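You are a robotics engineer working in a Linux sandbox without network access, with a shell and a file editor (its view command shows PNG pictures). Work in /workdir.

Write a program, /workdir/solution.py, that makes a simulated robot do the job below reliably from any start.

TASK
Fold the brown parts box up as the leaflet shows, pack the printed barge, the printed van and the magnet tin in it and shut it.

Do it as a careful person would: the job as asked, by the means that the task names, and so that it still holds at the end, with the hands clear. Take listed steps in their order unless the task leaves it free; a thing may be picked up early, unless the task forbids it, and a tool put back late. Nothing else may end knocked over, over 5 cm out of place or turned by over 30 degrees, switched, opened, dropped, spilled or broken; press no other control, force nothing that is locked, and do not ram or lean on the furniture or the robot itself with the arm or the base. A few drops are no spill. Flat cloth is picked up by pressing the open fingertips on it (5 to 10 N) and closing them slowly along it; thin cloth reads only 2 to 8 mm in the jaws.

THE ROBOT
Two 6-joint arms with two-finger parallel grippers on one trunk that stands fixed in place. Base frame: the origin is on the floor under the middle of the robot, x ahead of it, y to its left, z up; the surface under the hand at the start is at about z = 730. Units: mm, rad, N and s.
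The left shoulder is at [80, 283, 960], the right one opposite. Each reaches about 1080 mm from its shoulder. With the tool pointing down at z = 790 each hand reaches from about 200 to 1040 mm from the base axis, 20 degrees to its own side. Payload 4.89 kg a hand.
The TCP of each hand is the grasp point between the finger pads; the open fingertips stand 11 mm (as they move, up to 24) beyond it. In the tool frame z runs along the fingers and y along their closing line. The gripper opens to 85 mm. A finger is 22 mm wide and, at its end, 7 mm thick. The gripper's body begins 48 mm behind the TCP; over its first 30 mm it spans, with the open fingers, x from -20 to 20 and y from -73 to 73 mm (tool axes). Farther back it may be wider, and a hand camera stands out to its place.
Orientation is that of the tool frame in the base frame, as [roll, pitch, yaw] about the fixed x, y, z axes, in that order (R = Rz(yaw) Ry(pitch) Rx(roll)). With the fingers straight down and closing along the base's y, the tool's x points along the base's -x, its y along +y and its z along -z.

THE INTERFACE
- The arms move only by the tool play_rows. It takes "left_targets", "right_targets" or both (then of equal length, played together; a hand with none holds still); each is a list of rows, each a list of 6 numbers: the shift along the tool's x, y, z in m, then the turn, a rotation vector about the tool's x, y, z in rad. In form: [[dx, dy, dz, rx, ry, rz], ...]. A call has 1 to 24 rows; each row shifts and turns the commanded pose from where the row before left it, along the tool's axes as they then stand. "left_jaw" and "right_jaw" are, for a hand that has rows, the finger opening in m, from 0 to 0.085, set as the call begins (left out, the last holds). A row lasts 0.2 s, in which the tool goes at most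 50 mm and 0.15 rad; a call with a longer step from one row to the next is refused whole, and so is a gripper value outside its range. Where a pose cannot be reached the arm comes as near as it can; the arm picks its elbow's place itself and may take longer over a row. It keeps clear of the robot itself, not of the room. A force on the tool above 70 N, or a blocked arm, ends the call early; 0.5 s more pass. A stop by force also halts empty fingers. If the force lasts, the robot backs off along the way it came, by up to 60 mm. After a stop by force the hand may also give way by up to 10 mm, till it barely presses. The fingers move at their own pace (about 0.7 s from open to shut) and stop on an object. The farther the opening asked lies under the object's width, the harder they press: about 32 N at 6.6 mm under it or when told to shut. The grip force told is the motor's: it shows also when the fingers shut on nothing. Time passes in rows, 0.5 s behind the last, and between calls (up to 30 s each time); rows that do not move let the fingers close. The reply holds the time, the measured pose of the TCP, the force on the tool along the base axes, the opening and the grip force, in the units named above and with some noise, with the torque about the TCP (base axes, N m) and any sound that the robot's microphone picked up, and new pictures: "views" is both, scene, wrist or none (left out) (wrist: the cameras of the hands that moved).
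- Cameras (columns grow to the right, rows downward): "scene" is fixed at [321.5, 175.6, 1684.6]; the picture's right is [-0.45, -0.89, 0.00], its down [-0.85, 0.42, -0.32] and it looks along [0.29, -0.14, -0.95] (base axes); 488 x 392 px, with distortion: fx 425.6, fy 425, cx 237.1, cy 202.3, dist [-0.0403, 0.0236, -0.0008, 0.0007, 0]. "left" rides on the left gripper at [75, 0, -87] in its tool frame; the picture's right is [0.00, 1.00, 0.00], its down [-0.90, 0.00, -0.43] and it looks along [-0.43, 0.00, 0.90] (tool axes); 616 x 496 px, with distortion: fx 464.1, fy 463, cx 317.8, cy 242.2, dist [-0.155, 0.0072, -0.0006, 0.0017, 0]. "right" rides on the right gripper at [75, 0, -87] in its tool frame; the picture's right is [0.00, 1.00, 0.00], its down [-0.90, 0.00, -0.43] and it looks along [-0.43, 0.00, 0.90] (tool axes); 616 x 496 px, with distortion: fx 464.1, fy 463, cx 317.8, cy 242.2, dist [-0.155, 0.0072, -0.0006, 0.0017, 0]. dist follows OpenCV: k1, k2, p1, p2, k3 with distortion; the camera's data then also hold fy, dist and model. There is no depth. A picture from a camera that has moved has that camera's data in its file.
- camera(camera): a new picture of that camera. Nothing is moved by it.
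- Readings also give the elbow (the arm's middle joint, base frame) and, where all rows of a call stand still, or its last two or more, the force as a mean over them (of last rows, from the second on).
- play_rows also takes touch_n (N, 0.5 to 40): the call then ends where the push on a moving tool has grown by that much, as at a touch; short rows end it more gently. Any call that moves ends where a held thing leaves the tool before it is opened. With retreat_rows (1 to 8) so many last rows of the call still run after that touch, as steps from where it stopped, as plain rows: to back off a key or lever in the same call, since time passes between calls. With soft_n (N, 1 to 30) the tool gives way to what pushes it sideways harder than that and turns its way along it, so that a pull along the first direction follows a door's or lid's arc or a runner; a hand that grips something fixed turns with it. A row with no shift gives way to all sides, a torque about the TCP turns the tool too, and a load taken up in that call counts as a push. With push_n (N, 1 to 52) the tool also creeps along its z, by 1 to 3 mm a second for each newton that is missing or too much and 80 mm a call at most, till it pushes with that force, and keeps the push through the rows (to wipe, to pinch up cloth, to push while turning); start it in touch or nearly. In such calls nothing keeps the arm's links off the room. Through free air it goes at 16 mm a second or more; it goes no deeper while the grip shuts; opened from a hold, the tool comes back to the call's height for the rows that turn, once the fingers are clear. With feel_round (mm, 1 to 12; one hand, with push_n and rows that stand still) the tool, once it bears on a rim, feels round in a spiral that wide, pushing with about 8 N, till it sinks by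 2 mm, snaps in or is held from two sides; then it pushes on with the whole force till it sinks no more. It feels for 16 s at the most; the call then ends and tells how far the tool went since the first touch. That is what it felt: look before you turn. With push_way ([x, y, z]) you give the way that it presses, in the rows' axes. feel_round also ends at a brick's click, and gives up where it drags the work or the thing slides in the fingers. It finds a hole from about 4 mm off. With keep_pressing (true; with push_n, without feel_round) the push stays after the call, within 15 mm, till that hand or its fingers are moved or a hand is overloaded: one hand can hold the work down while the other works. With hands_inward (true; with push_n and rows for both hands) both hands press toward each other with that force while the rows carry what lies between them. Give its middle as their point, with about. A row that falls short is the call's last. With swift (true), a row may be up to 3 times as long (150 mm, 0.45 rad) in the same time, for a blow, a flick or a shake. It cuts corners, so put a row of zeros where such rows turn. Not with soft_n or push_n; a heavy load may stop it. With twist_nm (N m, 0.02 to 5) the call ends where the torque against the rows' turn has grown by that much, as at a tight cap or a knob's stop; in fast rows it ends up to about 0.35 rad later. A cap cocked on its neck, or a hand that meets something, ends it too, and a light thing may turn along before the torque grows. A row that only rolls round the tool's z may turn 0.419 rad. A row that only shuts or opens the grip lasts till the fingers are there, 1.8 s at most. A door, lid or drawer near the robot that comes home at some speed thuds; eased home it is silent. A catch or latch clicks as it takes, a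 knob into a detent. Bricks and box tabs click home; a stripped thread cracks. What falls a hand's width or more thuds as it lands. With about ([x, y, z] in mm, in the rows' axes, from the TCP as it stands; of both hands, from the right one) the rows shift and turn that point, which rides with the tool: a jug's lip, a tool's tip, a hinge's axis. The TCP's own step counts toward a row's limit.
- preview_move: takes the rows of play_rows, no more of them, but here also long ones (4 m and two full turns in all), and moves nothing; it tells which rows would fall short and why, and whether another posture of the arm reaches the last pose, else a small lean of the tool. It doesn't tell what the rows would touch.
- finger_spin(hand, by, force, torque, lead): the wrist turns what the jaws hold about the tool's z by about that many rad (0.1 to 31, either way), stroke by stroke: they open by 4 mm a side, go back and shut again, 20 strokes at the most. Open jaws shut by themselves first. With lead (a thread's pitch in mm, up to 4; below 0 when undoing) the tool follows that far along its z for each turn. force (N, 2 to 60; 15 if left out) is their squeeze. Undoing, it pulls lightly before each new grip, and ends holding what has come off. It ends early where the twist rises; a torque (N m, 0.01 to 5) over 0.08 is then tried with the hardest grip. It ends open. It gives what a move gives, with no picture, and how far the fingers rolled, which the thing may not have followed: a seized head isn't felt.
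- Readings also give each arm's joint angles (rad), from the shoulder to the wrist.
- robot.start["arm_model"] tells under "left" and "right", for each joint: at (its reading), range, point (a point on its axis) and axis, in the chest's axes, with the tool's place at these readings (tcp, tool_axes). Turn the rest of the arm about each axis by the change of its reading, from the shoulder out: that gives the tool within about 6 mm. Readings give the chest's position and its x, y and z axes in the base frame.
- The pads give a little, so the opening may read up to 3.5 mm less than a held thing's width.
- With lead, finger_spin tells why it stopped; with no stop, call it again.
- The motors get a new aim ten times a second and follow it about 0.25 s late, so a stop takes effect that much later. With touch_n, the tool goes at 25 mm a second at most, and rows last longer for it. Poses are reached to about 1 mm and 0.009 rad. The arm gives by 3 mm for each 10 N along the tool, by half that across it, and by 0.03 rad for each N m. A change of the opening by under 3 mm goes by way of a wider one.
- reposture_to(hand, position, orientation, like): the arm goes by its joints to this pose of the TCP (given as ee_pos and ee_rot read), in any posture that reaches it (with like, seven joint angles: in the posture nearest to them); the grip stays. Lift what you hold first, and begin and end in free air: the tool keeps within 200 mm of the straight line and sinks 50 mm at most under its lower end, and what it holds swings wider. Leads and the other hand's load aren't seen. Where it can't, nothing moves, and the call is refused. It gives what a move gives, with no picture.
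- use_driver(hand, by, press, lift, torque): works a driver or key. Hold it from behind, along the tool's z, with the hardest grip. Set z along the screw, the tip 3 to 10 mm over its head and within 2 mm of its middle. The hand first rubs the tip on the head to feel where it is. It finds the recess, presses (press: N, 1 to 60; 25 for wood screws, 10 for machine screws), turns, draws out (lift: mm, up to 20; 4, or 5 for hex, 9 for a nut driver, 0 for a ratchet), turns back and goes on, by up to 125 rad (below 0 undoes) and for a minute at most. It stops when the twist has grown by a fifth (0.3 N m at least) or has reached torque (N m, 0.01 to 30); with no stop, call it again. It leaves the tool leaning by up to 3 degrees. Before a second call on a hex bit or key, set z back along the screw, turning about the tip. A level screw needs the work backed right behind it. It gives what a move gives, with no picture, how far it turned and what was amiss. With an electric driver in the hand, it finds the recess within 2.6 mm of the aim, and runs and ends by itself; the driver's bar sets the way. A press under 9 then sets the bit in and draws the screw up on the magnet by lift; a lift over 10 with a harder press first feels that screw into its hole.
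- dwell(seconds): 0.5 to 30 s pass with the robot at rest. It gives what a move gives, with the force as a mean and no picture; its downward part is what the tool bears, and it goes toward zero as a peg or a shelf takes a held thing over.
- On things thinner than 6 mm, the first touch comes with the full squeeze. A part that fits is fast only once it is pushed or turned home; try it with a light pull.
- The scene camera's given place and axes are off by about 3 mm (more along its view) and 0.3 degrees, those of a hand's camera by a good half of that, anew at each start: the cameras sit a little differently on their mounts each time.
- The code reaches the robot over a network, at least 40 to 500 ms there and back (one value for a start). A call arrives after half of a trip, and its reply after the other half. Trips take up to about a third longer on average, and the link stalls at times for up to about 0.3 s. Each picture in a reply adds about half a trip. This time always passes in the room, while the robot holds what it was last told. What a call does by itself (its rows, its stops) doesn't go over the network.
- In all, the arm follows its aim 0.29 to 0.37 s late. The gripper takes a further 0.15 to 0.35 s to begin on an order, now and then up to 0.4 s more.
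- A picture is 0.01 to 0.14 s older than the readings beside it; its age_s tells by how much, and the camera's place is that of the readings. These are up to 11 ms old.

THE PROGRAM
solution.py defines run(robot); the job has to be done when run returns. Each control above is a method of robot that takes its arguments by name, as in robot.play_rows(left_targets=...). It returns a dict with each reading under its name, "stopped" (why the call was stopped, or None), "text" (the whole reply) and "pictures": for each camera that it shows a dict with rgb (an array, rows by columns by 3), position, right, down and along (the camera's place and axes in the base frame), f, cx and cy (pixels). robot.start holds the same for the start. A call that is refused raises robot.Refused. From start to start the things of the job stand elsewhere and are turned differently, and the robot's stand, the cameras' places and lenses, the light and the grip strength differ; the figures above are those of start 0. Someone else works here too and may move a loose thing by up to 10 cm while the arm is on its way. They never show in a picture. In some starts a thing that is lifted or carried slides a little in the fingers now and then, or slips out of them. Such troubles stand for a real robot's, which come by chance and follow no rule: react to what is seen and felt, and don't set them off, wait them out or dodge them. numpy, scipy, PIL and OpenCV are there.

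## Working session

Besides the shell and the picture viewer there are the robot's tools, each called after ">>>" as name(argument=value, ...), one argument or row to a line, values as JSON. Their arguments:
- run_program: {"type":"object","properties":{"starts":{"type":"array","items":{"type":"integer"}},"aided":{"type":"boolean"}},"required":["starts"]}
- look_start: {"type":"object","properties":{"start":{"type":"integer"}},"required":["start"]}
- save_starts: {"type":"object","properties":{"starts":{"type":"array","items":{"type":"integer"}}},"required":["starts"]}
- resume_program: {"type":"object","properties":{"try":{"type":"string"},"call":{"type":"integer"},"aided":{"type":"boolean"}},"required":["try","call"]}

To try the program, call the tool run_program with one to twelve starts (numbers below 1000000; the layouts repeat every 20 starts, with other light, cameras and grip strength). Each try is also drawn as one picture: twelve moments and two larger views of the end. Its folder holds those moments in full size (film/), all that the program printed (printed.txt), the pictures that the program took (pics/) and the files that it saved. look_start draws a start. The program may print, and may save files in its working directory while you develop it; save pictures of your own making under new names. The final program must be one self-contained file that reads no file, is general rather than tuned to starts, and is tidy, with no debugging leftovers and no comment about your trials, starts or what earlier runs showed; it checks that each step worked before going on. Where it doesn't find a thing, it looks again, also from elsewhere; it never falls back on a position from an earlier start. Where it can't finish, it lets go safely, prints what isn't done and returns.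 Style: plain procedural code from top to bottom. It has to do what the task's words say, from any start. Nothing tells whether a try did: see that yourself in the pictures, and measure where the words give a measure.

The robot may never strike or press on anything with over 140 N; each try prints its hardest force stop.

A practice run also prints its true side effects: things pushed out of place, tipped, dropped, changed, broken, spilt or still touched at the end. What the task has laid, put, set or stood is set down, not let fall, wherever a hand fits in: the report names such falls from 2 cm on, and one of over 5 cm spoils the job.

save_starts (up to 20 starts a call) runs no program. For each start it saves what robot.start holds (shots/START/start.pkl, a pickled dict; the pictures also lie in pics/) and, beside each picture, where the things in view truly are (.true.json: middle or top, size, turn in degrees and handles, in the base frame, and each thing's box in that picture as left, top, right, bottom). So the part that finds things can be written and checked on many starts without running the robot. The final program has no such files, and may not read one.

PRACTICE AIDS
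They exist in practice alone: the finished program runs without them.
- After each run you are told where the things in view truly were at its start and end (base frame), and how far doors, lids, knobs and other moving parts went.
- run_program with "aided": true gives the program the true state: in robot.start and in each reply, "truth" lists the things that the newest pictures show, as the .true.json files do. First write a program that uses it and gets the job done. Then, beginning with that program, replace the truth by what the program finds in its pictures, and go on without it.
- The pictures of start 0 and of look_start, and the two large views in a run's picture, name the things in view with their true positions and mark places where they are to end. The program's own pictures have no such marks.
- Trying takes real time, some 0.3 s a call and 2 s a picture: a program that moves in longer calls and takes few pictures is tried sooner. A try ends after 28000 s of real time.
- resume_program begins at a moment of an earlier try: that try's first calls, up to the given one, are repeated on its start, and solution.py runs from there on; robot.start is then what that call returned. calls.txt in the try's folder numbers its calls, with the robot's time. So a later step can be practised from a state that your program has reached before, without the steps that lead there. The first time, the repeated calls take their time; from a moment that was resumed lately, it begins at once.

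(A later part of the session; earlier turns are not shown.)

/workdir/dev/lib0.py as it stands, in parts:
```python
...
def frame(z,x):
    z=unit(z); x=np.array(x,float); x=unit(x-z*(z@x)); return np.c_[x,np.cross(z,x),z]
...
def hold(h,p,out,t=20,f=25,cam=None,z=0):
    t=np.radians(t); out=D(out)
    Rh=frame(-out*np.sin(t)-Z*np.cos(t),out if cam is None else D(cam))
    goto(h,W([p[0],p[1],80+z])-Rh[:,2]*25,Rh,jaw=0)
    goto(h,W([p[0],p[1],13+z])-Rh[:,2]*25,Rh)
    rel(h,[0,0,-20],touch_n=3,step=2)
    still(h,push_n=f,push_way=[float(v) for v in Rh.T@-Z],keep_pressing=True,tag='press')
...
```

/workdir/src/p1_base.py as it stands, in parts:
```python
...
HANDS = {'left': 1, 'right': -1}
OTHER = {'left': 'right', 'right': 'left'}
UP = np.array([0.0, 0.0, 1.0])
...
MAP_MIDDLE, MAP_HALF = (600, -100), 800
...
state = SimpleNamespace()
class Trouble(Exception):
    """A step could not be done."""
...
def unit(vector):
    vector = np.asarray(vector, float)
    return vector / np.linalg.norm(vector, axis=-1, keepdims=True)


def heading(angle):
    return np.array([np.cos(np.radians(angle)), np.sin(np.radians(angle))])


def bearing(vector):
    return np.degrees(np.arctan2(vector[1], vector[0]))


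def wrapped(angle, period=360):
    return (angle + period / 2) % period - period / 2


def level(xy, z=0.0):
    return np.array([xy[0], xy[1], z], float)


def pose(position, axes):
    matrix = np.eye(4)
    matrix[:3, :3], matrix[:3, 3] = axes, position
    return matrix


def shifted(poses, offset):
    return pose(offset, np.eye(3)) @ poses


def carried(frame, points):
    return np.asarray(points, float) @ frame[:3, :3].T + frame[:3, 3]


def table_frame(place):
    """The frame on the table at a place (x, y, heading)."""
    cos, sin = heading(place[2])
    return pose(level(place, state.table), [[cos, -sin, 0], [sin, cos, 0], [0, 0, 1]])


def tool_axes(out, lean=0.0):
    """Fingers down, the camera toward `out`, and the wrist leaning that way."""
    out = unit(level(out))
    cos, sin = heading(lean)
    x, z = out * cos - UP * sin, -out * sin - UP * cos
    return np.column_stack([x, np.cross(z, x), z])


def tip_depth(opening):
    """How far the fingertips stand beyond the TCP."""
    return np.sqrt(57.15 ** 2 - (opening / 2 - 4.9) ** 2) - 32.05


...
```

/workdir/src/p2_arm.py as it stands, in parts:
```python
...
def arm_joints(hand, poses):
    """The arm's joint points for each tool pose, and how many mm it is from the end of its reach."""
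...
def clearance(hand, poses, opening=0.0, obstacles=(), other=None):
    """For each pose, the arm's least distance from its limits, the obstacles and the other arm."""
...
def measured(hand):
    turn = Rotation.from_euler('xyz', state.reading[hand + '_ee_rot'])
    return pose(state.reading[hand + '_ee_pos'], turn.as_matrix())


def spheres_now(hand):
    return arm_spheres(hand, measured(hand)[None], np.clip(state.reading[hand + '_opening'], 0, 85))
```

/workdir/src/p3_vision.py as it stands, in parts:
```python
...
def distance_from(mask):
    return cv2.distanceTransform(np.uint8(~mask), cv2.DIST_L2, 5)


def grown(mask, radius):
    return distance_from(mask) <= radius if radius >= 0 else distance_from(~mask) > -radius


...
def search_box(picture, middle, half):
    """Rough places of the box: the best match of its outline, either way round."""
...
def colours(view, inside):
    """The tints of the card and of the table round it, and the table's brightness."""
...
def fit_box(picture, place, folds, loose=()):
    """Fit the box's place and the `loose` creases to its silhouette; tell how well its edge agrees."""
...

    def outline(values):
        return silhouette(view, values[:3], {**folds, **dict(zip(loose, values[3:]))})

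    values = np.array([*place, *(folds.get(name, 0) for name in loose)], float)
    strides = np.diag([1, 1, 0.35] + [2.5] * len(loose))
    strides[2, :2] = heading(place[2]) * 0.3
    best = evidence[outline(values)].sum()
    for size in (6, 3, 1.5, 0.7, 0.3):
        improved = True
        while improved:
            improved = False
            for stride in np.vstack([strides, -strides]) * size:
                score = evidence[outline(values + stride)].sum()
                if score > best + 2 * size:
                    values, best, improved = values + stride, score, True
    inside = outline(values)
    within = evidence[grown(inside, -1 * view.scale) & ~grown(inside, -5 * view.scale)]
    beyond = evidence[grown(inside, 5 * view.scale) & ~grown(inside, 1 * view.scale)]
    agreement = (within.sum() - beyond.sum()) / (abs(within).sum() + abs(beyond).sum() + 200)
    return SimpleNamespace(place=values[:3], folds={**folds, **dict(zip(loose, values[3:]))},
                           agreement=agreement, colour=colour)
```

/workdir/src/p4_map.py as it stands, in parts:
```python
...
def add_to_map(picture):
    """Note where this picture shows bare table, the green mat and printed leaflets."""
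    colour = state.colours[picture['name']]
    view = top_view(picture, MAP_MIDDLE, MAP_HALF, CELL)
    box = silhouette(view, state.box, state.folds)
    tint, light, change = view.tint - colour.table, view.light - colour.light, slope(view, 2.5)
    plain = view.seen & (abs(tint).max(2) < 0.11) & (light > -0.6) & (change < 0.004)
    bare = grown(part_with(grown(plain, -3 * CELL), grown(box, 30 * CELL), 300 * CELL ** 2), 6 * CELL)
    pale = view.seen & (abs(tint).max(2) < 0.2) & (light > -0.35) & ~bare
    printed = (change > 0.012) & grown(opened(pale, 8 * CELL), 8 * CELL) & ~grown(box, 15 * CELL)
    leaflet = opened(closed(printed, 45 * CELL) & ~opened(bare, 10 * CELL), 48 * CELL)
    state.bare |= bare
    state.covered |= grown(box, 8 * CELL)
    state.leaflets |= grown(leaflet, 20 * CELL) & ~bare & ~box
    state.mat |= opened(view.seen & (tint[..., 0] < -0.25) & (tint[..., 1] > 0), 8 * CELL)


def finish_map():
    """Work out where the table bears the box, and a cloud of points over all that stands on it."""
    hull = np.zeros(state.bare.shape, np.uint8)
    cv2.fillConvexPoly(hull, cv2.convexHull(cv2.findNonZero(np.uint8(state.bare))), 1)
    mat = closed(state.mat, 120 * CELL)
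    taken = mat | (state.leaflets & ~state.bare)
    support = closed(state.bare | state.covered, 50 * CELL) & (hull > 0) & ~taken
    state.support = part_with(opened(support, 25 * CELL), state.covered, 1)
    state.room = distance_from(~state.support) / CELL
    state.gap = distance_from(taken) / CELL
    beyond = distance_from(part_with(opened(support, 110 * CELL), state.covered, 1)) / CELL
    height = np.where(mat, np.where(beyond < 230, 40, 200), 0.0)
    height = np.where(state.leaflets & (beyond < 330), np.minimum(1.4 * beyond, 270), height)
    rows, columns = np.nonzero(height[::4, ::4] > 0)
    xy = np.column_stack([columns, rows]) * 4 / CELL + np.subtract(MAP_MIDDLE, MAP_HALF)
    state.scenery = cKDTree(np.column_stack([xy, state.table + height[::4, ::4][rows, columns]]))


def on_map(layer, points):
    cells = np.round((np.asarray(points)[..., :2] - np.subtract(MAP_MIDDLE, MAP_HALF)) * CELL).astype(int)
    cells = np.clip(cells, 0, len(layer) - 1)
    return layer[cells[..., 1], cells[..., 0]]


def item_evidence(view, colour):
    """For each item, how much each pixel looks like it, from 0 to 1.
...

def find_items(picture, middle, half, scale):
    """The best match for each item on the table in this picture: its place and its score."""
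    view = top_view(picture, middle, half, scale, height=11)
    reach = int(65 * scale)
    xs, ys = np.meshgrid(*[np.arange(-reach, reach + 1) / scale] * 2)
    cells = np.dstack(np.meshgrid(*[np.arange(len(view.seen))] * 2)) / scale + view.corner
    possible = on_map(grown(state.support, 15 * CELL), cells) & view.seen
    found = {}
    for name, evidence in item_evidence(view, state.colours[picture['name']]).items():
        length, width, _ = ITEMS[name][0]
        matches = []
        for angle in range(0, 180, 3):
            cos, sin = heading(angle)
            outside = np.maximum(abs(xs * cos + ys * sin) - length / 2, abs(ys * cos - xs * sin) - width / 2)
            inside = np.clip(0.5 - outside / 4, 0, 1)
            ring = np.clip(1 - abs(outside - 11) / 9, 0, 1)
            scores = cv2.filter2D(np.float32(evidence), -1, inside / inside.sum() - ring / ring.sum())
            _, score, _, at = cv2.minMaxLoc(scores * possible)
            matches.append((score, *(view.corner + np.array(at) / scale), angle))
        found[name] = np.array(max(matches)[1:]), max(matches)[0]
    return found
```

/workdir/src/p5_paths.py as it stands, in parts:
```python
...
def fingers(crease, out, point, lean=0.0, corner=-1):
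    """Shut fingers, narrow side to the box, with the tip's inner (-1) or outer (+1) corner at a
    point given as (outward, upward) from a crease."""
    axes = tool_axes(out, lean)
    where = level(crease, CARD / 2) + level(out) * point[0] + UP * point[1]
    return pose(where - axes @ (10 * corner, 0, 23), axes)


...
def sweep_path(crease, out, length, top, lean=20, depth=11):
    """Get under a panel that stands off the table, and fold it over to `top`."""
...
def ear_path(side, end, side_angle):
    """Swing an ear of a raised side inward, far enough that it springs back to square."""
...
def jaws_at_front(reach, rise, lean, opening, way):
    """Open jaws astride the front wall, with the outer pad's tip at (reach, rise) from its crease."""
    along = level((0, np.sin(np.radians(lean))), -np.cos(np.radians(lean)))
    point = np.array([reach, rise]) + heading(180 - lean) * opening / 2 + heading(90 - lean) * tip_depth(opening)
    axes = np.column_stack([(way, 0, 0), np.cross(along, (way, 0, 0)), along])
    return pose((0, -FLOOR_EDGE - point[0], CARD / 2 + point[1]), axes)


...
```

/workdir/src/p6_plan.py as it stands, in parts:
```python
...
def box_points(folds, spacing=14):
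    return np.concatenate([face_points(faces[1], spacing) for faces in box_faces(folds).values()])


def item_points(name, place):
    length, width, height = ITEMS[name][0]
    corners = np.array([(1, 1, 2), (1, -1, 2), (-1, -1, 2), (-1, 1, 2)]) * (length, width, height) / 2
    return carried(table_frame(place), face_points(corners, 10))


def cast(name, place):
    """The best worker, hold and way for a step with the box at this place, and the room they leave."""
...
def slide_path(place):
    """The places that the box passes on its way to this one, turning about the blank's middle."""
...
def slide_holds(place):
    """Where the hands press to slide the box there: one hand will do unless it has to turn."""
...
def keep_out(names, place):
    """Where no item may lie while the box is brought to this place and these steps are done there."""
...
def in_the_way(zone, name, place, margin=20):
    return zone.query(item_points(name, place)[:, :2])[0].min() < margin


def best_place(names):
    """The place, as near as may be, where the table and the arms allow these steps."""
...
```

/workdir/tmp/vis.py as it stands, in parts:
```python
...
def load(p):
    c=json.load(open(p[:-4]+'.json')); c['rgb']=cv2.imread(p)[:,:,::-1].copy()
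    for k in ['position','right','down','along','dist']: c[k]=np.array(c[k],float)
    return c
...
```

```bash
cd /workdir; cat > src/p7_motion.py <<'E'
# -------------------------------------------------------------------------------------- motion

def apart(first, second):
    """The shift and the turn (a rotation vector in the first pose's axes) between two poses."""
    return second[:3, 3] - first[:3, 3], Rotation.from_matrix(first[:3, :3].T @ second[:3, :3]).as_rotvec()


def split_rows(paths, stride):
    """Cut the hands' paths into rows of equal number, with the pose that each row ends at."""
    rows, reached = {hand: [] for hand in paths}, {hand: [state.aim[hand]] for hand in paths}
    for targets in zip(*paths.values()):
        gaps = {hand: apart(reached[hand][-1], target) for hand, target in zip(paths, targets)}
        count = 1 + int(max(max(np.linalg.norm(shift) / stride, np.linalg.norm(turn) / 0.13)
                            for shift, turn in gaps.values()) - 1e-6)
        for hand, (shift, turn) in gaps.items():
            for _ in range(count):
                position, axes = reached[hand][-1][:3, 3], reached[hand][-1][:3, :3]
                rows[hand].append(np.r_[axes.T @ shift / count / 1000, turn / count].tolist())
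                axes = axes @ Rotation.from_rotvec(turn / count).as_matrix()
                reached[hand].append(pose(position + shift / count, axes))
    return rows, reached


def play(paths, stride=40, jaw=None, **options):
    """Move the hands through their poses, `stride` mm a row; true if an asked-for touch ended it."""
    rows, reached = split_rows(paths, stride)
    count = len(next(iter(rows.values())))
    for first in range(0, count, 24):
        arguments = {hand + '_targets': rows[hand][first:first + 24] for hand in paths}
        if jaw is not None:
            arguments.update({hand + '_jaw': jaw / 1000 for hand in paths})
        state.reading = state.robot.play_rows(**arguments, **options)
        stopped = state.reading['stopped']
        for hand in paths:
            state.aim[hand] = measured(hand) if stopped else reached[hand][min(first + 24, count)]
        if stopped and 'left the tool' in stopped:
            if state.load:
                raise Trouble(f'the {state.load} slipped out of the fingers')
            return play({hand: path[-1:] for hand, path in paths.items()}, stride, jaw, **options)
        if stopped and 'touch_n' not in options:
            raise Trouble(stopped)
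        if stopped:
            return True
    return False


def move(hand, poses, stride=40, rest=0, **options):
    """Move one hand through poses and keep it at the last for `rest` rows."""
    poses = list(np.reshape(poses, (-1, 4, 4)))
    return play({hand: poses + poses[-1:] * rest}, stride, **options)


def nudge(hand, offset, stride=40, **options):
    return move(hand, shifted(state.aim[hand], offset), stride, **options)


def glide(hand, poses, stride=40, **options):
    """A move that ends in free air, where the arm's small offset and the force's zero are taken anew."""
    move(hand, poses, stride, rest=3, **options)
    if np.linalg.norm(apart(state.aim[hand], measured(hand))[0]) > 20:
        raise Trouble(f'the {hand} arm fell short')
    state.aim[hand], state.zero[hand] = measured(hand), np.array(state.reading[hand + '_force'])


def force(hand, direction):
    """The force on a hand along a direction of the box frame."""
    return (state.reading[hand + '_force'] - state.zero[hand]) @ placed(np.eye(4))[:3, :3] @ direction


def opening(hand):
    return state.reading[hand + '_opening']


def placed(poses):
    """Poses of the box frame in the base frame."""
    return table_frame(state.box) @ poses


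def raised(poses, height):
    return shifted(poses, UP * height)


def blend(hand, start, end):
    """Poses from one to the other, with the wrist spinning the way that keeps it inside its range."""
    spins = arm_joints(hand, np.array([start, end])).spin
    tilt = np.degrees(np.linalg.norm(end[:3, 2] - start[:3, 2]))
    count = 2 + int(max(np.linalg.norm(end[:3, 3] - start[:3, 3]) / 35, (abs(spins[1] - spins[0]) + tilt) / 6))
    poses = np.linspace(start, end, count)
    along = poses[:, :3, 2] = unit(poses[:, :3, 2])
    link = arm_joints(hand, poses).link
    cos, sin = heading(np.linspace(*spins, count))[:, :, None]
    poses[:, :3, 0] = -link * cos - np.cross(along, link) * sin
    poses[:, :3, 1] = np.cross(along, poses[:, :3, 0])
    return poses[1:]


def things(without=None):
    """Point clouds of all that a hand must keep clear of."""
    points = [item_points(name, place) for name, place in state.items.items() if name != without]
    if state.box is not None:
        points.append(carried(table_frame(state.box), box_points(state.folds)))
    return [state.scenery] + ([cKDTree(np.concatenate(points))] if points else [])


def routes(hand, start, end):
    """Waypoints worth trying between two poses, the plainest first."""
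    def above(point, height):
        return raised(point, max(0, state.table + height - point[2, 3]))

    yield [start, end]
    if state.load:
        for angle in (-90, -45, -135, 0, 180):
            via = pose(level(state.box[:2] + 170 * heading(state.box[2] + angle), start[2, 3]), end[:3, :3])
            if on_map(state.room, via[:3, 3]) > 10:
                yield [start, via, end]
    for height in (130, 220, 310):
        yield [start, above(start, height), above(end, height), end]
    for height in (220, 310):
        for x, y in ((0, 130), (-130, 130), (-130, 0), (-130, 260), (0, 260), (130, 130)):
            aside = (x, y * HANDS[hand], 0)
            first, last = above(start, height), above(end, height)
            yield [start, first, shifted(first, aside), shifted(last, aside), last, end]


def travel(hand, target, jaw=None):
    """Take a hand to a pose through free air."""
    start, obstacles, other = state.aim[hand], things(state.load), spheres_now(OTHER[hand])
    width = np.clip(max(opening(hand), jaw or 0), 0, 85)
    options = []
    for route in routes(hand, start, target):
        legs = [blend(hand, a, b) for a, b in zip(route, route[1:]) if not np.allclose(a, b)]
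        path = np.concatenate([start[None], *legs, target[None]])
        room = clearance(hand, path, width, obstacles, other)
        steps = np.arange(len(path))
        wanted = np.minimum(np.minimum(room[0] + steps, room[-1] + steps[::-1]) - 2, 25 if state.load else 12)
        options.append(((room - wanted).min(), path[1:]))
        if options[-1][0] >= 0:
            break
    margin, path = max(options, key=lambda option: option[0])
    if margin < -12:
        raise Trouble(f'the {hand} hand has no free way')
    glide(hand, path, jaw=jaw)


def park(hand):
    """Take a hand out of the way, to its own side."""
    for x, y in ((310, 480), (230, 660), (110, 780)):
        spot = np.array([x, y * HANDS[hand]])
        if state.box is None or np.linalg.norm(spot - state.box[:2]) > 430:
            break
    target = pose(level(spot, state.table + 320), tool_axes((60, 420 * HANDS[hand]) - spot))
    if np.linalg.norm(apart(state.aim[hand], target)[0]) > 20:
        travel(hand, target)


def withdraw(hand, height=70):
    """Lift a hand straight off the work."""
    glide(hand, raised(state.aim[hand], height), 15)


def pin(hand, hold):
    """Press the box down with shut fingers, and keep pressing."""
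    travel(hand, raised(hold, 70), jaw=0)
    touched = move(hand, raised(hold, -12), 4, touch_n=3)
    if not touched or state.aim[hand][2, 3] > hold[2, 3] + 8:
        withdraw(hand)
        raise Trouble('the box is not where it was seen')
    state.pinning = hand
    move(hand, state.aim[hand], rest=2, push_n=25, push_way=(-hold[2, :3]).tolist(), keep_pressing=True)


def unpin():
    hand, state.pinning = state.pinning, None
    if hand:
        state.aim[hand][:3, 3] = measured(hand)[:3, 3]
        glide(hand, raised(state.aim[hand], 22))


# ------------------------------------------------------------------------------------- looking

def take_picture(name):
    picture = dict(state.robot.camera(camera=name)['pictures'][name], name=name)
    picture['position'] = picture['position'] + state.mounts[name] @ [picture['right'], picture['down']]
    picture['arms'] = [(centre, radius + 4) for centres, radii, _ in map(spheres_now, HANDS)
                       for centre, radius in zip(centres[0], radii)]
    return picture


def look_from(hand, poses, jaw=0):
    """Take a hand's picture from the first of these poses that it can take."""
    room = clearance(hand, np.array(poses), jaw, things(), spheres_now(OTHER[hand]))
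    if room.max() < 0:
        raise Trouble(f'the {hand} hand cannot look there')
    travel(hand, poses[np.argmax(np.minimum(room, 10))], jaw)
    return take_picture(hand)


def overhead(hand, spot, height, angles=range(0, 360, 30)):
    """Poses with the camera looking straight down on a spot, those with the least spin first."""
    poses = [pose(level(spot, state.table + height) - axes @ (75, 0, -87), axes)
             for axes in (tool_axes(heading(angle), -25) for angle in angles)]
    return [poses[index] for index in np.argsort(abs(arm_joints(hand, np.array(poses)).spin))]


def see_box(picture, loose=()):
    """Find the box in a picture, near where it was or else anywhere; true if it was found."""
    fits = [] if state.box is None else [fit_box(picture, state.box, state.folds, loose)]
    if not fits or fits[0].agreement < SURE[picture['name']]:
        middle, half = (MAP_MIDDLE, 550) if state.box is None else (state.box, 200)
        fits += [fit_box(picture, place, state.folds, loose) for place in search_box(picture, middle, half)]
    best = max(fits, key=lambda fit: fit.agreement)
    if best.agreement < FAIR[picture['name']]:
        return False
    state.box, state.folds, state.colours[picture['name']] = best.place, best.folds, best.colour
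    return True


def nearer_hand(spot):
    return 'left' if spot[1] > 0 else 'right'


def inspect(loose=(), focus=(0, 30), hand=None):
    """Look at the box from above, with the other hand out of the way, and return the picture."""
    hand = hand or nearer_hand(state.box)
    for hand, height in ((hand, 380), (OTHER[hand], 450)):
        park(OTHER[hand])
        picture = look_from(hand, overhead(hand, carried(table_frame(state.box), level(focus)), height))
        if see_box(picture, loose):
            return picture
    raise Trouble('the box is not to be seen')


def calibrate(hand, picture, true_place):
    """Correct a camera's place by how far off it shows the box."""
    seen = fit_box(picture, state.box, state.folds)
    axes = np.array([picture['right'], picture['down']])
    state.mounts[hand] = state.mounts[hand] + axes @ level(true_place - seen.place)


def survey():
    """Find the box, set the cameras right by it, and map the table."""
    for hand in HANDS:
        glide(hand, raised(state.aim[hand], max(0, state.table + 320 - state.aim[hand][2, 3])), jaw=0)
        park(hand)
    scene = take_picture('scene')
    spots = iter(SEARCH_SPOTS)
    picture = scene
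    while not see_box(picture):
        spot = next(spots, None)
        if spot is None:
            raise Trouble('the box is not to be seen')
        park(OTHER[nearer_hand(spot)])
        picture = look_from(nearer_hand(spot), overhead(nearer_hand(spot), spot, 520))
    first = nearer_hand(state.box)
    pictures = []
    for hand in (first, OTHER[first]):
        park(OTHER[hand])
        middle = carried(table_frame(state.box), (0, 49, 0))
        pictures.append(look_from(hand, overhead(hand, middle, 460)))
        see_box(pictures[-1])
    park(OTHER[first])


E
grep -n "SURE\|FAIR" src/p1_base.py; sed -n 1,200p runs/024_start1/log.txt | cut -c1-200 | grep -E "press|flap|edge|lifted|tuck|lower|home|half|wall" | head -40; head -c 1500 runs/024_start1/calls.txt
```

```text
press left t 297.1 tcpB [-24.3 166.5  28.6] err [-0.2  0.1 -0.5] rerr 0.007 F [-4.8 -1.8 23.1] oF [-0.7  0.8 -0.8] op 0.0 stop None
edge right t 308.2 tcpB [125.3 176.2  24. ] err [ 2.1 -1.8  1.1] rerr 0.010 F [ 8.7 -1.9  3.9] oF [-3.7 -2.1 25.2] op 0.0 stop None
edge right t 309.9 tcpB [125.1 176.2  24.1] err [ 2.9 -2.7  1.2] rerr 0.013 F [11.8 -0.1  3.4] oF [-4.9 -3.5 26.6] op 0.0 stop None
lifted right t 314.1 tcpB [109.6 176.5  54.9] err [ 3.1 -2.5  2.5] rerr 0.012 F [ 9.1 -3.1  6.3] oF [-4.8 -1.4 25.8] op 0.0 stop None
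press right t 350.6 tcpB [ 22.  147.1  28.5] err [-0.2 -0.4 -0.6] rerr 0.006 F [-2.9 -6.3 23.8] oF [-0.2  0.5 -0.5] op 0.0 stop None
edge left t 363.1 tcpB [-123.2  175.4   23.9] err [-0.9  0.1  0.8] rerr 0.009 F [-6.6  0.8  5.7] oF [-3.1 -5.1 23.8] op 0.0 stop None
edge left t 365.0 tcpB [-123.1  175.4   23.9] err [-2.3  1.6  0.8] rerr 0.011 F [-10.    2.6   6.9] oF [-2.4 -4.2 24.5] op 0.0 stop None
lifted left t 369.1 tcpB [-105.8  175.8   52.9] err [-1.1  0.8 -0.3] rerr 0.008 F [-5.5  0.5  3.2] oF [-0.  -3.9 24.9] op 0.0 stop None
edge left t 402.8 tcpB [ -0.4 267.5  23.9] err [1.6 2.  0.7] rerr 0.004 F [1.8 4.6 2.4] oF [ 1.  -1.9 25. ] op 0.0 stop None
edge left t 404.7 tcpB [ -0.5 267.2  24. ] err [3.4 4.  0.8] rerr 0.013 F [ 2.4 11.1  1. ] oF [ 0.  -2.8 26.4] op 0.0 stop None
lifted left t 409.0 tcpB [ -0.9 247.1  57.5] err [1.6 2.9 3.2] rerr 0.009 F [-2.   8.   7.3] oF [ 1.1 -2.2 24.9] op 0.0 stop None
press right t 422.6 tcpB [ -0.6 -82.   59.5] err [-1.1 -1.3 -3.3] rerr 0.015 F [-0.7 -6.4 17.1] oF [0.3 0.4 0.7] op 0.0 stop None
flap left t 428.6 tcpB [ -0.9 237.5  50. ] err [ 0.4  1.7 -0.5] rerr 0.004 F [0.9 3.3 0.8] oF [-0.6 -8.6 24.7] op 0.0 stop None
edge left t 436.5 tcpB [ -0.5 233.3  24. ] err [ 2.   2.6 -0.5] rerr 0.007 F [-2.8  7.9  1.1] oF [-1.3 -9.4 24.6] op 0.0 stop None
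lifted left t 440.6 tcpB [ -0.2 175.1 121.7] err [-0.2  0.1 -0.4] rerr 0.004 F [-0.1  1.2 -0.8] oF [-0.8 -8.1 23.7] op 0.0 stop None
wall left t 450.7 tcpB [ 0.2 89.9 65.7] err [ 5.2  4.7 12.2] rerr 0.010 F [-5.7 13.2 29.4] oF [ 2.4 -9.1 24.8] op 0.0 stop None
half left t 464.4 tcpB [-0.8 43.6 90.5] err [-0.6  0.6 -0.6] rerr 0.006 F [ 0.3 -0.1  0. ] oF [ 0.7 -9.5 25.1] op 0.0 stop None
half left t 466.3 tcpB [-0.6 32.2 97.2] err [-0.6  0.3 -1. ] rerr 0.006 F [ 0.6 -0.1  1. ] oF [ 1.1 -9.  24.9] op 0.0 stop None
tuck right t 477.4 tcpB [ -1.1 -61.3  75.6] err [-0.7  0.8  0.8] rerr 0.004 F [ 0.4 -2.3 -0.4] oF [1.  2.8 1.9] op 0.0 stop None
lower left t 480.8 tcpB [-0.8 25.4 82.4] err [0.3 1.4 1.2] rerr 0.007 F [1.5 1.9 5.6] oF [-0.2 -2.9  0.7] op 0.0 stop None
home left t 487.1 tcpB [-0.3 15.4 71.8] err [0.1 0.4 1.4] rerr 0.007 F [-0.   1.6  6.5] oF [-0.6 -0.4  0. ] op 0.0 stop None
1 2.7 s play_rows
2 4.0 s play_rows
3 6.0 s play_rows
4 7.4 s play_rows
5 12.0 s play_rows
6 13.3 s play_rows
7 16.6 s play_rows
8 17.7 s play_rows
9 20.0 s play_rows
10 21.9 s play_rows
11 25.9 s play_rows
12 27.6 s play_rows
13 27.9 s camera
14 29.5 s play_rows
15 31.3 s play_rows
16 37.0 s play_rows
17 38.1 s play_rows
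18 43.9 s dwell
19 48.8 s play_rows
20 49.1 s camera
21 50.7 s play_rows
22 52.2 s play_rows
23 58.0 s play_rows
24 59.6 s play_rows
25 62.6 s play_rows
26 63.9 s play_rows
27 64.2 s camera
28 67.1 s play_rows
29 72.8 s play_rows
30 74.5 s play_rows
31 77.5 s play_rows
32 78.8 s play_rows
33 79.2 s camera
34 80.4 s play_rows
35 82.0 s play_rows
36 83.1 s play_rows
37 85.6 s play_rows
38 85.9 s camera
39 87.6 s play_rows
40 88.9 s play_rows
41 90.8 s play_rows
42 92.3 s play_rows
43 95.4 s play_rows
44 96.8 s play_rows
45 100.0 s play_rows
46 101.1 s play_rows
47 103.6 s play_rows
48 107.7 s play_rows
49 109.4 s play_rows
50 109.7 s camera
51 111.1 s play_rows
52 112.8 s play_rows
53 118.5 s play_rows
54 119.6 s play_rows
55 125.5 s dwell
56 129.6 s play_rows
57 129.9 s camera
58 131.3 s play_rows
59 132.9 s play_rows
60 139.4 s play_rows
61 141.1 s play_rows
62 144.1 s play_rows
63 145.3 s play_rows
64 145.7 s camera
65 147.8 s play_rows
66 153.5 s play_rows
67 155.2 s play_rows
68 158.2 s play_rows
69 159.5 s play_rows
70 159.8 s camera
71 161.2 s play_rows
72 162.3 s play_rows
73 163.8 s play_rows
74 165.0 s play_rows
75 169.7 s play_rows
76 170.0 s camera
```

```bash
cd /workdir; python3 - <<'E'
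s=open('src/p7_motion.py').read()
a=s.index('def overhead')
s=s[:a]+'''def overhead(hand, spot, height):
    """Poses with the camera looking straight down on a spot or short of it, the handiest first."""
    found = []
    for short in (0, 70, 140):
        above = level(spot[:2] + short * unit((60, 420 * HANDS[hand]) - spot[:2]), state.table + height)
        poses = np.array([pose(above - axes @ (75, 0, -87), axes)
                          for axes in (tool_axes(heading(angle), -25) for angle in range(0, 360, 30))])
        found += list(poses[np.argsort(abs(arm_joints(hand, poses).spin))])
    return found


def look_down(hand, spot, height):
    park(OTHER[hand])
    return look_from(hand, overhead(hand, np.array(spot, float), height))


def nearer_hand(spot):
    return 'left' if spot[1] > 0 else 'right'


def box_point(point):
    return carried(table_frame(state.box), level(point))


def see_box(picture, loose=()):
    """Find the box in a picture, near where it was or else anywhere; true if it was found."""
    sure, fair = (0.55, 0.45) if picture['name'] == 'scene' else (0.8, 0.6)
    fits = [] if state.box is None else [fit_box(picture, state.box, state.folds, loose)]
    if not fits or fits[0].agreement < sure:
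        middle, half = (MAP_MIDDLE, 550) if state.box is None else (state.box, 200)
        fits += [fit_box(picture, place, state.folds, loose) for place in search_box(picture, middle, half)]
    best = max(fits, key=lambda fit: fit.agreement)
    if best.agreement < fair:
        return False
    state.box, state.folds, state.colours[picture['name']] = best.place, best.folds, best.colour
    return True


def inspect(loose=(), focus=(0, 40), hand=None):
    """Look at the box from above, with the other hand out of the way, and return the picture."""
    hand = hand or nearer_hand(state.box)
    for hand, height in ((hand, 380), (OTHER[hand], 460)):
        picture = look_down(hand, box_point(focus), height)
        if see_box(picture, loose):
            return picture
    raise Trouble('the box is not to be seen')


def camera_plane(picture):
    return np.array([picture['right'], picture['down']])[:, :2]


def set_camera_right(picture, shift):
    """Correct a camera's place so that what it showed moves by this shift."""
    state.mounts[picture['name']] = state.mounts[picture['name']] + camera_plane(picture) @ shift
    picture['position'] = picture['position'] + level(shift)


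def calibrate():
    """Set the hands' cameras right by views of the blank from opposite sides; return the views."""
    hand = nearer_hand(state.box)
    for _ in range(3):
        pictures, places = [look_down(hand, box_point((0, 49)), 460)], []
        across = state.aim[hand][:3, 0]
        poses = overhead(hand, box_point((0, 49)), 460)
        pictures.append(look_from(hand, sorted(poses, key=lambda view: round(view[:3, 0] @ across))))
        pictures.append(look_down(OTHER[hand], box_point((0, 49)), 460))
        for picture in pictures:
            if see_box(picture):
                places.append(state.box[:2])
        if len(places) == 3 and np.ptp(places, axis=0).max() < 14:
            first, second = camera_plane(pictures[0]).T, camera_plane(pictures[1]).T
            true_place = places[0] + first @ np.linalg.lstsq(first - second, places[1] - places[0], None)[0]
            set_camera_right(pictures[1], true_place - places[1])
            set_camera_right(pictures[2], true_place - places[2])
            state.box[:2] = true_place
            return pictures[1:]
    raise Trouble('the views of the box do not agree')


def survey():
    """Find the blank, set the cameras right by it, and map the table."""
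    for hand in HANDS:
        glide(hand, raised(state.aim[hand], max(0, state.table + 320 - state.aim[hand][2, 3])), jaw=0)
        park(hand)
    spots = [(550, 0), (500, -300), (500, 300), (350, -150), (700, -150)]
    found = see_box(take_picture('scene'))
    while spots and not found:
        spot = spots.pop(0)
        found = see_box(look_down(nearer_hand(spot), spot, 520))
    if not found:
        raise Trouble('the box is not to be seen')
    pictures = calibrate()
    for hand in HANDS:
        park(hand)
    scene = take_picture('scene')
    place = state.box
    if see_box(scene) and np.linalg.norm(place[:2] - state.box[:2]) < 25:
        set_camera_right(scene, place[:2] - state.box[:2])
        state.box = place
    for picture in pictures + [scene]:
        add_to_map(picture)
    finish_map()
    return scene


def note_items(picture, names, middle, half, scale):
    """Note those of these items that the picture shows, and return their names."""
    found = find_items(picture, names, middle, half, scale)
    state.items.update(found)
    return set(found)


def locate_items(names, scene=None):
    """Find these items on the table: with the scene camera, or else with the hands' cameras."""
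    if scene is None:
        for hand in HANDS:
            park(hand)
        scene = take_picture('scene')
    missing = set(names) - note_items(scene, names, state.box, 620, 0.5)
    spots = [state.box[:2] + 270 * heading(angle) for angle in range(0, 360, 45)] + [state.box[:2]]
    spots.sort(key=lambda spot: -on_map(state.room, spot))
    for spot in [state.items[name][:2] for name in missing if name in state.items] + spots:
        if missing and on_map(distance_from(state.support), spot) < 40 * CELL:
            picture = look_down(nearer_hand(spot), spot, 460)
            add_to_map(picture)
            finish_map()
            missing -= note_items(picture, missing, spot, 400, 0.7)
    if missing:
        raise Trouble(f'the {" and the ".join(missing)} cannot be found')
    for name in names:
        spot = np.int32((state.items[name][:2] - MAP_MIDDLE + MAP_HALF) * CELL)
        state.bare |= cv2.circle(np.zeros(state.bare.shape, np.uint8), spot, int(45 * CELL), 1, -1) > 0
    finish_map()


'''
open('src/p7_motion.py','w').write(s)

s=open('src/p4_map.py').read()
s=s.replace("def find_items(picture, middle, half, scale):\n    \"\"\"The best match for each item on the table in this picture: its place and its score.\"\"\"","def find_items(picture, names, middle, half, scale):\n    \"\"\"The places of those of these items that the picture shows on the table.\"\"\"")
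s=s.replace("""    found = {}
    for name, evidence in item_evidence(view, state.colours[picture['name']]).items():
""","""    found, evidence = {}, item_evidence(view, state.colours[picture['name']])
    for name in names:
""").replace("np.float32(evidence), -1","np.float32(evidence[name]), -1").replace("""        found[name] = np.array(max(matches)[1:]), max(matches)[0]
""","""        if max(matches)[0] > 0.62:
            found[name] = np.array(max(matches)[1:])
""").replace("grown(state.support, 15 * CELL)","grown(state.support, 40 * CELL)")
s=s.replace("grown(box, 30 * CELL), 300 * CELL ** 2), 6 * CELL)","seed, 300 * CELL ** 2), 6 * CELL)").replace("    bare = grown(part_with","    seed = grown(box, 30 * CELL) | grown(state.bare, -40 * CELL)\n    bare = grown(part_with")
s=s.replace("height = np.where(mat, np.where","height = np.where(grown(mat, -15 * CELL), np.where").replace("np.where(state.leaflets & (beyond < 330)","np.where(state.leaflets & ~state.bare & (beyond < 330)")
open('src/p4_map.py','w').write(s)

s=open('src/p3_vision.py').read()
s=s.replace("""    for size in (6, 3, 1.5, 0.7, 0.3):
""","""    for size in (6, 3, 1.5, 0.7, 0.3):
        for index in range(3, len(values) if size == 3 else 3):
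            for angle in range(0, 106, 15):
                trial = np.r_[values[:index], angle, values[index + 1:]]
                score = evidence[outline(trial)].sum()
                if score > best + 150:
                    values, best = trial, score
""").replace("if score > best + 2 * size:","if score > best + (2 if stride[:3].any() else 12) * size:")
open('src/p3_vision.py','w').write(s)
E
cat > src/p8_steps.py <<'E'
# ------------------------------------------------------------------------- handling the items

def grip_pose(name, place, angle, height):
    """The tool astride an item, with its camera toward `angle` and its fingertips at this height."""
    return pose(level(place, state.table + height + tip_depth(grip_width(name))), tool_axes(heading(angle)))


def grip_width(name):
    size, _, _, lengthwise = ITEMS[name]
    return size[0] if lengthwise else size[1]


def grip_choices(hand, name, place, spare, obstacles):
    """Both ways round to hold an item at this place, each with the room it leaves, the best first."""
    choices = []
    for turn in (0, 180):
        grip = grip_pose(name, place, place[2] + 90 * ITEMS[name][3] + turn, 3)
        room = clearance(hand, [grip, raised(grip, 110)], grip_width(name) + spare, obstacles).min()
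        choices.append((min(room, 5) - abs(arm_joints(hand, grip[None]).spin[0]) / 100, grip))
    return sorted(choices, key=lambda choice: -choice[0])


def standing_things(without):
    """What a hand that grips or sets down an item must miss, apart from the box's low parts."""
    card = box_points(state.folds)
    points = [carried(table_frame(state.box), card[card[:, 2] > 30])]
    points += [item_points(name, place) for name, place in state.items.items() if name != without]
    return [state.scenery, cKDTree(np.concatenate(points))]


def pick(name, goal):
    """Grip an item with the hand that can best take it to its goal, and return that hand."""
    def rating(hand):
        return (sum(grip_choices(hand, name, place, 20, standing_things(name))[0][0]
                    for place in (state.items[name], goal)) + HANDS[hand] * state.items[name][1] / 300)

    hand, width = max(HANDS, key=rating), grip_width(name)
    park(OTHER[hand])
    for _ in range(3):
        expected = state.items[name]
        above = raised(grip_choices(hand, name, expected, 20, standing_things(name))[0][1], 110)
        travel(hand, above, jaw=85)
        if not note_items(take_picture(hand), [name], expected, 170, 1.0):
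            raise Trouble(f'the {name} is not where it was seen')
        place = state.items[name]
        if np.linalg.norm(place[:2] - expected[:2]) < 15 and abs(wrapped(place[2] - expected[2], 180)) < 25:
            break
    angle = bearing(above[:3, 0])
    grip = grip_pose(name, place, angle + wrapped(place[2] + 90 * ITEMS[name][3] - angle, 180),
                     3 + CARD * in_box(place))
    glide(hand, raised(grip, 60), 20, jaw=width + (14 if in_box(place) else 22))
    if move(hand, grip, 5, touch_n=5):
        nudge(hand, UP)
        if state.aim[hand][2, 3] > grip[2, 3] + 7:
            withdraw(hand)
            raise Trouble(f'the fingers landed on something beside the {name}')
    move(hand, state.aim[hand], rest=5, jaw=0)
    if not 0.55 * width < opening(hand) < width + 5:
        move(hand, state.aim[hand], rest=4, jaw=min(85, width + 22))
        withdraw(hand)
        raise Trouble(f'the fingers missed the {name}')
    state.load = name
    return hand


def in_box(place):
    return bool(np.all(abs(carried(np.linalg.inv(table_frame(state.box)), level(place))[:2]) < (80, 58)))


def set_down(hand, name, goal):
    """Carry the held item over to its goal, lower it till it touches, and let go."""
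    width, floor = opening(hand), CARD * in_box(goal)
    gripped = state.aim[hand][2, 3] - CARD * in_box(state.items[name])
    target = grip_choices(hand, name, goal, 8, standing_things(name))[0][1]
    target[2, 3] = gripped + floor
    glide(hand, raised(state.aim[hand], 64), 10)
    travel(hand, raised(target, 64 - floor))
    if opening(hand) < 0.55 * grip_width(name):
        raise Trouble(f'the {name} slipped out of the fingers')
    move(hand, raised(target, -4), 4, touch_n=2.5)
    if state.aim[hand][2, 3] > target[2, 3] + 12:
        withdraw(hand, 64 + gripped - state.aim[hand][2, 3])
        return False
    state.load, state.items[name] = None, np.array(goal)
    move(hand, state.aim[hand], rest=4, jaw=max(width, opening(hand)) + 9)
    glide(hand, raised(state.aim[hand], 80), 10)
    return True


def shift_item(name, goal):
    """Move an item to a place; where something is in the way there, put it back."""
    hand = pick(name, goal)
    if not set_down(hand, name, goal):
        origin = state.items[name]
        set_down(hand, name, origin)
        raise Trouble(f'the {name} met something on its way down')


def free_spot(name, zone):
    """The nearest roomy place for an item outside the zone that the box needs."""
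    here = state.items[name]
    spots = here[:2] + np.mgrid[-450:451:15, -450:451:15].reshape(2, -1).T
    others = [place[:2] for other, place in state.items.items() if other != name]
    card = cKDTree(carried(table_frame(state.box), box_points(state.folds))[:, :2])
    room = np.minimum(np.minimum(zone.query(spots)[0], card.query(spots)[0]) - 25, on_map(state.room, spots))
    room = np.minimum(room, cKDTree(others).query(spots)[0] - 45) - ITEMS[name][0][0] / 2
    cost = np.linalg.norm(spots - here[:2], axis=1) + 8 * np.maximum(30 - room, 0)
    for index in np.argsort(cost)[:300]:
        place = np.array([*spots[index], here[2]])
        if room[index] > 0 and any(grip_choices(hand, name, place, 20, standing_things(name))[0][0] > 0
                                   for hand in HANDS):
            return place
    raise Trouble(f'there is no room to put the {name} aside')


def slide_box(place):
    """Slide the box over the table under light pressure."""
    holds = slide_holds(place)
    for hand in HANDS:
        park(hand)
    for hand, hold in holds.items():
        travel(hand, raised(placed(hold), 70), jaw=0)
    for hand, hold in holds.items():
        touched = move(hand, raised(placed(hold), -10), 4, touch_n=2)
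        if not touched or state.aim[hand][2, 3] > placed(hold)[2, 3] + 8:
            raise Trouble('the box is not where it was seen')
    frames = np.array([table_frame(between) for between in slide_path(place)])
    pressed = {hand: raised(np.linalg.inv(frames[0]) @ state.aim[hand], -2.5) for hand in holds}
    play({hand: frames @ pressed[hand] for hand in holds}, 8)
    state.box = place
    play({hand: [raised(state.aim[hand], 70)] for hand in holds}, 12)
    inspect()


def make_room(names):
    """Move items aside and slide the box, as far as these steps need it."""
    for _ in range(6):
        place = best_place(names)
        zone = keep_out(names, place)
        hindering = [name for name, spot in state.items.items() if not in_box(spot) and in_the_way(zone, name, spot)]
        for name in hindering:
            shift_item(name, free_spot(name, zone))
        if np.any(place != state.box):
            slide_box(place)
        if np.linalg.norm(state.box[:2] - place[:2]) < 6 and abs(state.box[2] - place[2]) < 3:
            return
    raise Trouble('the box does not stay where it is put')


# ------------------------------------------------------------------------------------- folding

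def begin(name, focus):
    """Pin the box for a step, and let the working hand see exactly where it lies."""
    roles, expected = cast(name, state.box), state.box
    if roles.room < -6:
        raise Trouble('there is no room to work')
    park(roles.worker)
    pin(roles.holder, placed(roles.hold))
    out = bearing(STEPS[name].out)
    views = [pose(level(focus + further * heading(out), 230), tool_axes(heading(out + turn)))
             for further in (0, 35, 70) for turn in (0, 30, -30)]
    if not see_box(look_from(roles.worker, placed(np.array(views)))):
        raise Trouble('the box is not to be seen')
    if np.linalg.norm(state.box[:2] - expected[:2]) > 12 or abs(wrapped(state.box[2] - expected[2])) > 6:
        raise Trouble('the box is not where it was seen')
    return roles


def end(roles):
    withdraw(roles.worker, 50)
    unpin()
    withdraw(roles.holder, 60)


def push_and_lift(hand, edge, out, length, top, push):
    """From the table, press a panel's edge toward its crease and swing it up by friction."""
    outward = placed(np.eye(4))[:3, :3] @ level(out)
    felt = 0
    for _ in range(4):
        move(hand, edge, 2, rest=3)
        felt = force(hand, level(out))
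        if felt > push - 2:
            break
        edge = shifted(edge, -outward * min(3, (push - felt) / 2.5))
    else:
        return False
    radius = length + 1 - felt / 2.5
    path = []
    for angle in (2, 4, 7, *range(10, top + 1, 5)):
        reach, rise = radius * heading(angle) - (0.5 + np.radians(angle)) * heading(angle + 90)
        path.append(shifted(edge, outward * (reach - radius) + UP * (rise + 1)))
    move(hand, path, rest=2)
    return True


def touch_table(hand):
    """Lower shut fingers to the table, and return the height of their TCP there."""
    if move(hand, raised(state.aim[hand], state.table + 20 - state.aim[hand][2, 3]), 1, touch_n=2):
        return state.aim[hand][2, 3]
    raise Trouble('the fingers found no table')


def lift_edge(hand, crease, out, length, top=60, push=12):
    """Raise a flat panel by its edge, so that it stays standing off the table."""
    beside = placed(fingers(crease, out, (length + 6, 7)))
    travel(hand, raised(beside, 60), jaw=0)
    for attempt in range(3):
        glide(hand, beside, 15)
        edge = placed(fingers(crease, out, (length - 2, 0)))
        edge[2, 3] = touch_table(hand) - 1 - 0.4 * attempt
        nudge(hand, UP * (edge[2, 3] - state.aim[hand][2, 3]))
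        lifted = push_and_lift(hand, edge, out, length, top, push + 2 * attempt)
        lifted = lifted and force(hand, level(out) * heading(top)[0] + UP * heading(top)[1]) > 1.5
        nudge(hand, placed(np.eye(4))[:3, :3] @ level(out) * (length / 2 + 14), 10)
        if lifted:
            return
    raise Trouble('the edge would not come up')


def fold_over(hand, path, seconds):
    """Fold a panel well past square and hold it there, so that it springs back to about square."""
    path = placed(path)
    glide(hand, raised(path[0], 20))
    move(hand, path, 6, rest=3)
    state.reading = state.robot.dwell(seconds=seconds)
    move(hand, path[:5:-1], 10)
    withdraw(hand)


def fold_side(side):
    """Fold a side up and both its ears in."""
    label = 'right' if side > 0 else 'left'
    name, ears = f'{label} side', [f'{label} front ear', f'{label} back ear']
    crease, out = (81.5 * side, 0), (side, 0)
    roles = begin(name, (90 * side, 40))
    hand = roles.worker
    if state.folds.get(name, 0) < 15:
        lift_edge(hand, crease, out, WALL)
    if state.folds.get(name, 0) < 65:
        fold_over(hand, sweep_path(crease, out, WALL, 152), 5)
    state.folds[name] = 77
    for ear, way in zip(ears, (-1, 1)):
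        path = placed(ear_path(side, way, 78))
        glide(hand, raised(path[0], 55))
        move(hand, path, 15, rest=3)
        move(hand, path[:11:-1], 15)
        withdraw(hand, 55)
        state.folds[ear] = 90
    end(roles)
    inspect([name, *ears])
    if state.folds[name] < 62 or min(state.folds[ear] for ear in ears) < 45:
        raise Trouble(f'the {name} did not stay up with its ears in')


def fold_front():
    """Crease the inner wall, gather it and the front wall between the jaws, and press its tabs home."""
    roles = begin('front', (0, -100))
    hand = roles.worker
    if state.folds.get('front wall', 0) < 20:
        lift_edge(hand, (0, -110), FRONT, 46, top=70, push=9)
        glide(hand, raised(placed(OVER_INNER_WALL[0]), 20))
        move(hand, placed(OVER_INNER_WALL), 7, rest=2)
        move(hand, placed(CREASE_INNER_WALL), 4, rest=2)
        state.reading = state.robot.dwell(seconds=3)
        move(hand, placed(LEAVE_INNER_WALL), 10)
        state.folds.update({'front wall': 40, 'wall top': 49, 'inner wall': 35})
        withdraw(hand, 50)

    def jaws(reach, rise, lean, width):
        return placed(jaws_at_front(reach, rise, lean, width, roles.way))

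    travel(hand, jaws(70, 92, 45, 75), jaw=75)
    glide(hand, jaws(45, 22, 45, 75), 10)
    move(hand, [jaws(*point, 45, 75) for point in ((24, 22), (12, 28), (1, 30))], 6, rest=2)
    for rise, lean, width in GATHER:
        move(hand, jaws(1, rise, lean, width), 5, rest=3, jaw=width)
    move(hand, jaws(1.5, 7, 0, 14), 5, rest=7, jaw=0)
    for lean in (6, 12, 0):
        move(hand, jaws(1.5, 7, lean, 14), 5, rest=3)
    pinched = opening(hand)
    move(hand, state.aim[hand], rest=3, jaw=30)
    withdraw(hand, 40)
    state.folds.update({'front wall': 89, 'wall top': 85, 'inner wall': 95, 'right side': 86, 'left side': 86})
    end(roles)
    inspect(['front wall', 'right side', 'left side'])
    if pinched > 12 or state.folds['front wall'] < 80:
        raise Trouble('the tabs did not lock')


def fold_wing(side):
    name = 'right wing' if side > 0 else 'left wing'
    crease, out = (77 * side, 176), (side, 0)
    roles = begin(name, (90 * side, 120))
    if state.folds.get(name, 0) < 15:
        lift_edge(roles.worker, crease, out, 37.5)
    fold_over(roles.worker, sweep_path(crease, out, 37.5, 170, depth=9), 2)
    state.folds[name] = 97
    end(roles)
    inspect([name], (0, 110))
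    if state.folds[name] < 82:
        raise Trouble(f'the {name} did not stay up')


E
cat > src/p9_run.py <<'E'
def start(robot):
    state.robot, state.reading = robot, robot.start
    state.aim = {hand: measured(hand) for hand in HANDS}
    state.zero = {hand: np.zeros(3) for hand in HANDS}
    state.mounts = {name: np.zeros(2) for name in ('scene', *HANDS)}
    state.table, state.box, state.folds, state.items, state.colours = 730.0, None, {}, {}, {}
    state.load = state.pinning = None
    state.scenery = cKDTree(np.zeros((1, 3)))
    size = int(2 * MAP_HALF * CELL)
    state.bare, state.covered, state.leaflets, state.mat = np.zeros((4, size, size), bool)


E
cat > src/dev.py <<'E'
# ---- dev wrapper
import pickle as _pk, time as _t, traceback as _tb, os as _os
np.set_printoptions(suppress=True,precision=1,linewidth=200)
_L=open('log.txt','w')
def log(*a): print(*a,file=_L); _L.flush()
_T={}; _N=[0]
class _R:
    def __init__(s,r): s.r=r; s.start=r.start
    def __getattr__(s,n):
        def f(**k):
            import sys
            fr=sys._getframe(1); names=[]
            while fr and len(names)<7:
                if fr.f_code.co_name not in('play','move','nudge','run','<module>','<lambda>'): names.append(fr.f_code.co_name)
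                if fr.f_code.co_name=='run': break
                fr=fr.f_back
            r=getattr(s.r,n)(**k); _N[0]+=1
            t=r.get('truth')
            if t:
                t=t.get('things',t) if isinstance(t,dict) else t
                _T.clear(); _T.update({x['name'].replace('brown parts box ',''):x for x in t})
            if n=='camera':
                log(_N[0],'CAM',k['camera'],'<'.join(names[1:4]),' '.join(f"{''.join(w[0] for w in m.split())}={x['now']:.0f}" for m,x in sorted(_T.items()) if abs(x.get('now',0))>1))
            else:
                hs=[h for h in HANDS if h+'_targets' in k] or list(HANDS)
                B=table_frame(state.box) if state.box is not None else np.eye(4)
                heard=[l for l in r['text'].split('\n') if l.startswith('heard') or 'short' in l]
                log(_N[0],'%.0fs'%r['clock'],'<'.join(names[:3]),*['%s %s F%s op%.1f'%(h[0],carried(np.linalg.inv(B),r[h+'_ee_pos']),np.array(r[h+'_force'])@B[:3,:3],r[h+'_opening']) for h in hs],(r['stopped'] or '')[:110],*heard)
            return r
        return f
def _wrap(name,after):
    f=globals()[name]
    def g(*a,**k):
        t=_t.time(); r=f(*a,**k); after(r,a,_t.time()-t); return r
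    globals()[name]=g
def _box():
    b=_T.get('brown parts box')
    return ' err %s %.1f'%(state.box[:2]-b['centre'][:2],wrapped(state.box[2]-b['yaw'])) if b and state.box is not None else ''
_wrap('fit_box',lambda r,a,t:log('   fit %.2f'%r.agreement,r.place,{''.join(w[0] for w in n.split()):round(r.folds[n]) for n in (a[3] if len(a)>3 else ())},'%.1fs'%t))
_wrap('see_box',lambda r,a,t:log('   SEE',a[0]['name'],r,_box()))
_wrap('calibrate',lambda r,a,t:log('   CAL',state.mounts,_box()))
_wrap('best_place',lambda r,a,t:log('   PLACE',r,r-state.box,'%.0fs'%t))
_IN={'van':'printed van','tin':'magnet tin','barge':'printed barge'}
_wrap('find_items',lambda r,a,t:log('   ITEMS',list(a[1]),*['%s %s'%(n,(p[:2]-_T[_IN[n]]['centre'][:2],round(wrapped(p[2]-_T[_IN[n]]['yaw'],180))) if _IN[n] in _T else p) for n,p in r.items()]))
def checkpoint(tag):
    d={k:v for k,v in vars(state).items() if k not in('robot','reading')}
    _pk.dump((_N[0],d),open('ck_%s.pkl'%tag,'wb')); log('== CHECKPOINT',tag,'call',_N[0])
def restore(robot,path):
    n,d=_pk.load(open(path,'rb')); vars(state).update(d); state.robot=robot; state.reading=robot.start; _N[0]=n
def peek(c):
    state.robot.camera(camera=c)
E
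cat > tmp/build.sh <<'E'
cd /workdir; cat src/p[0-9]*.py src/dev.py $1 > solution.py; python3 -m py_compile solution.py && python3 -m pyflakes solution.py 2>/dev/null | head
E
cat > dev/f1.py <<'E'
def run(robot):
    robot=_R(robot); start(robot)
    try:
        scene=survey(); locate_items(list(ITEMS),scene); checkpoint('survey')
        make_room(['right side','left side','front']); checkpoint('room1')
        fold_side(1); fold_side(-1); checkpoint('sides')
        fold_front(); checkpoint('front')
        make_room(['right wing','left wing','lid']); checkpoint('room2')
        fold_wing(1); fold_wing(-1); checkpoint('wings')
    except Exception:
        log(_tb.format_exc()); print(_tb.format_exc()[-300:])
E
sh tmp/build.sh dev/f1.py
```

```text
(no output)
```

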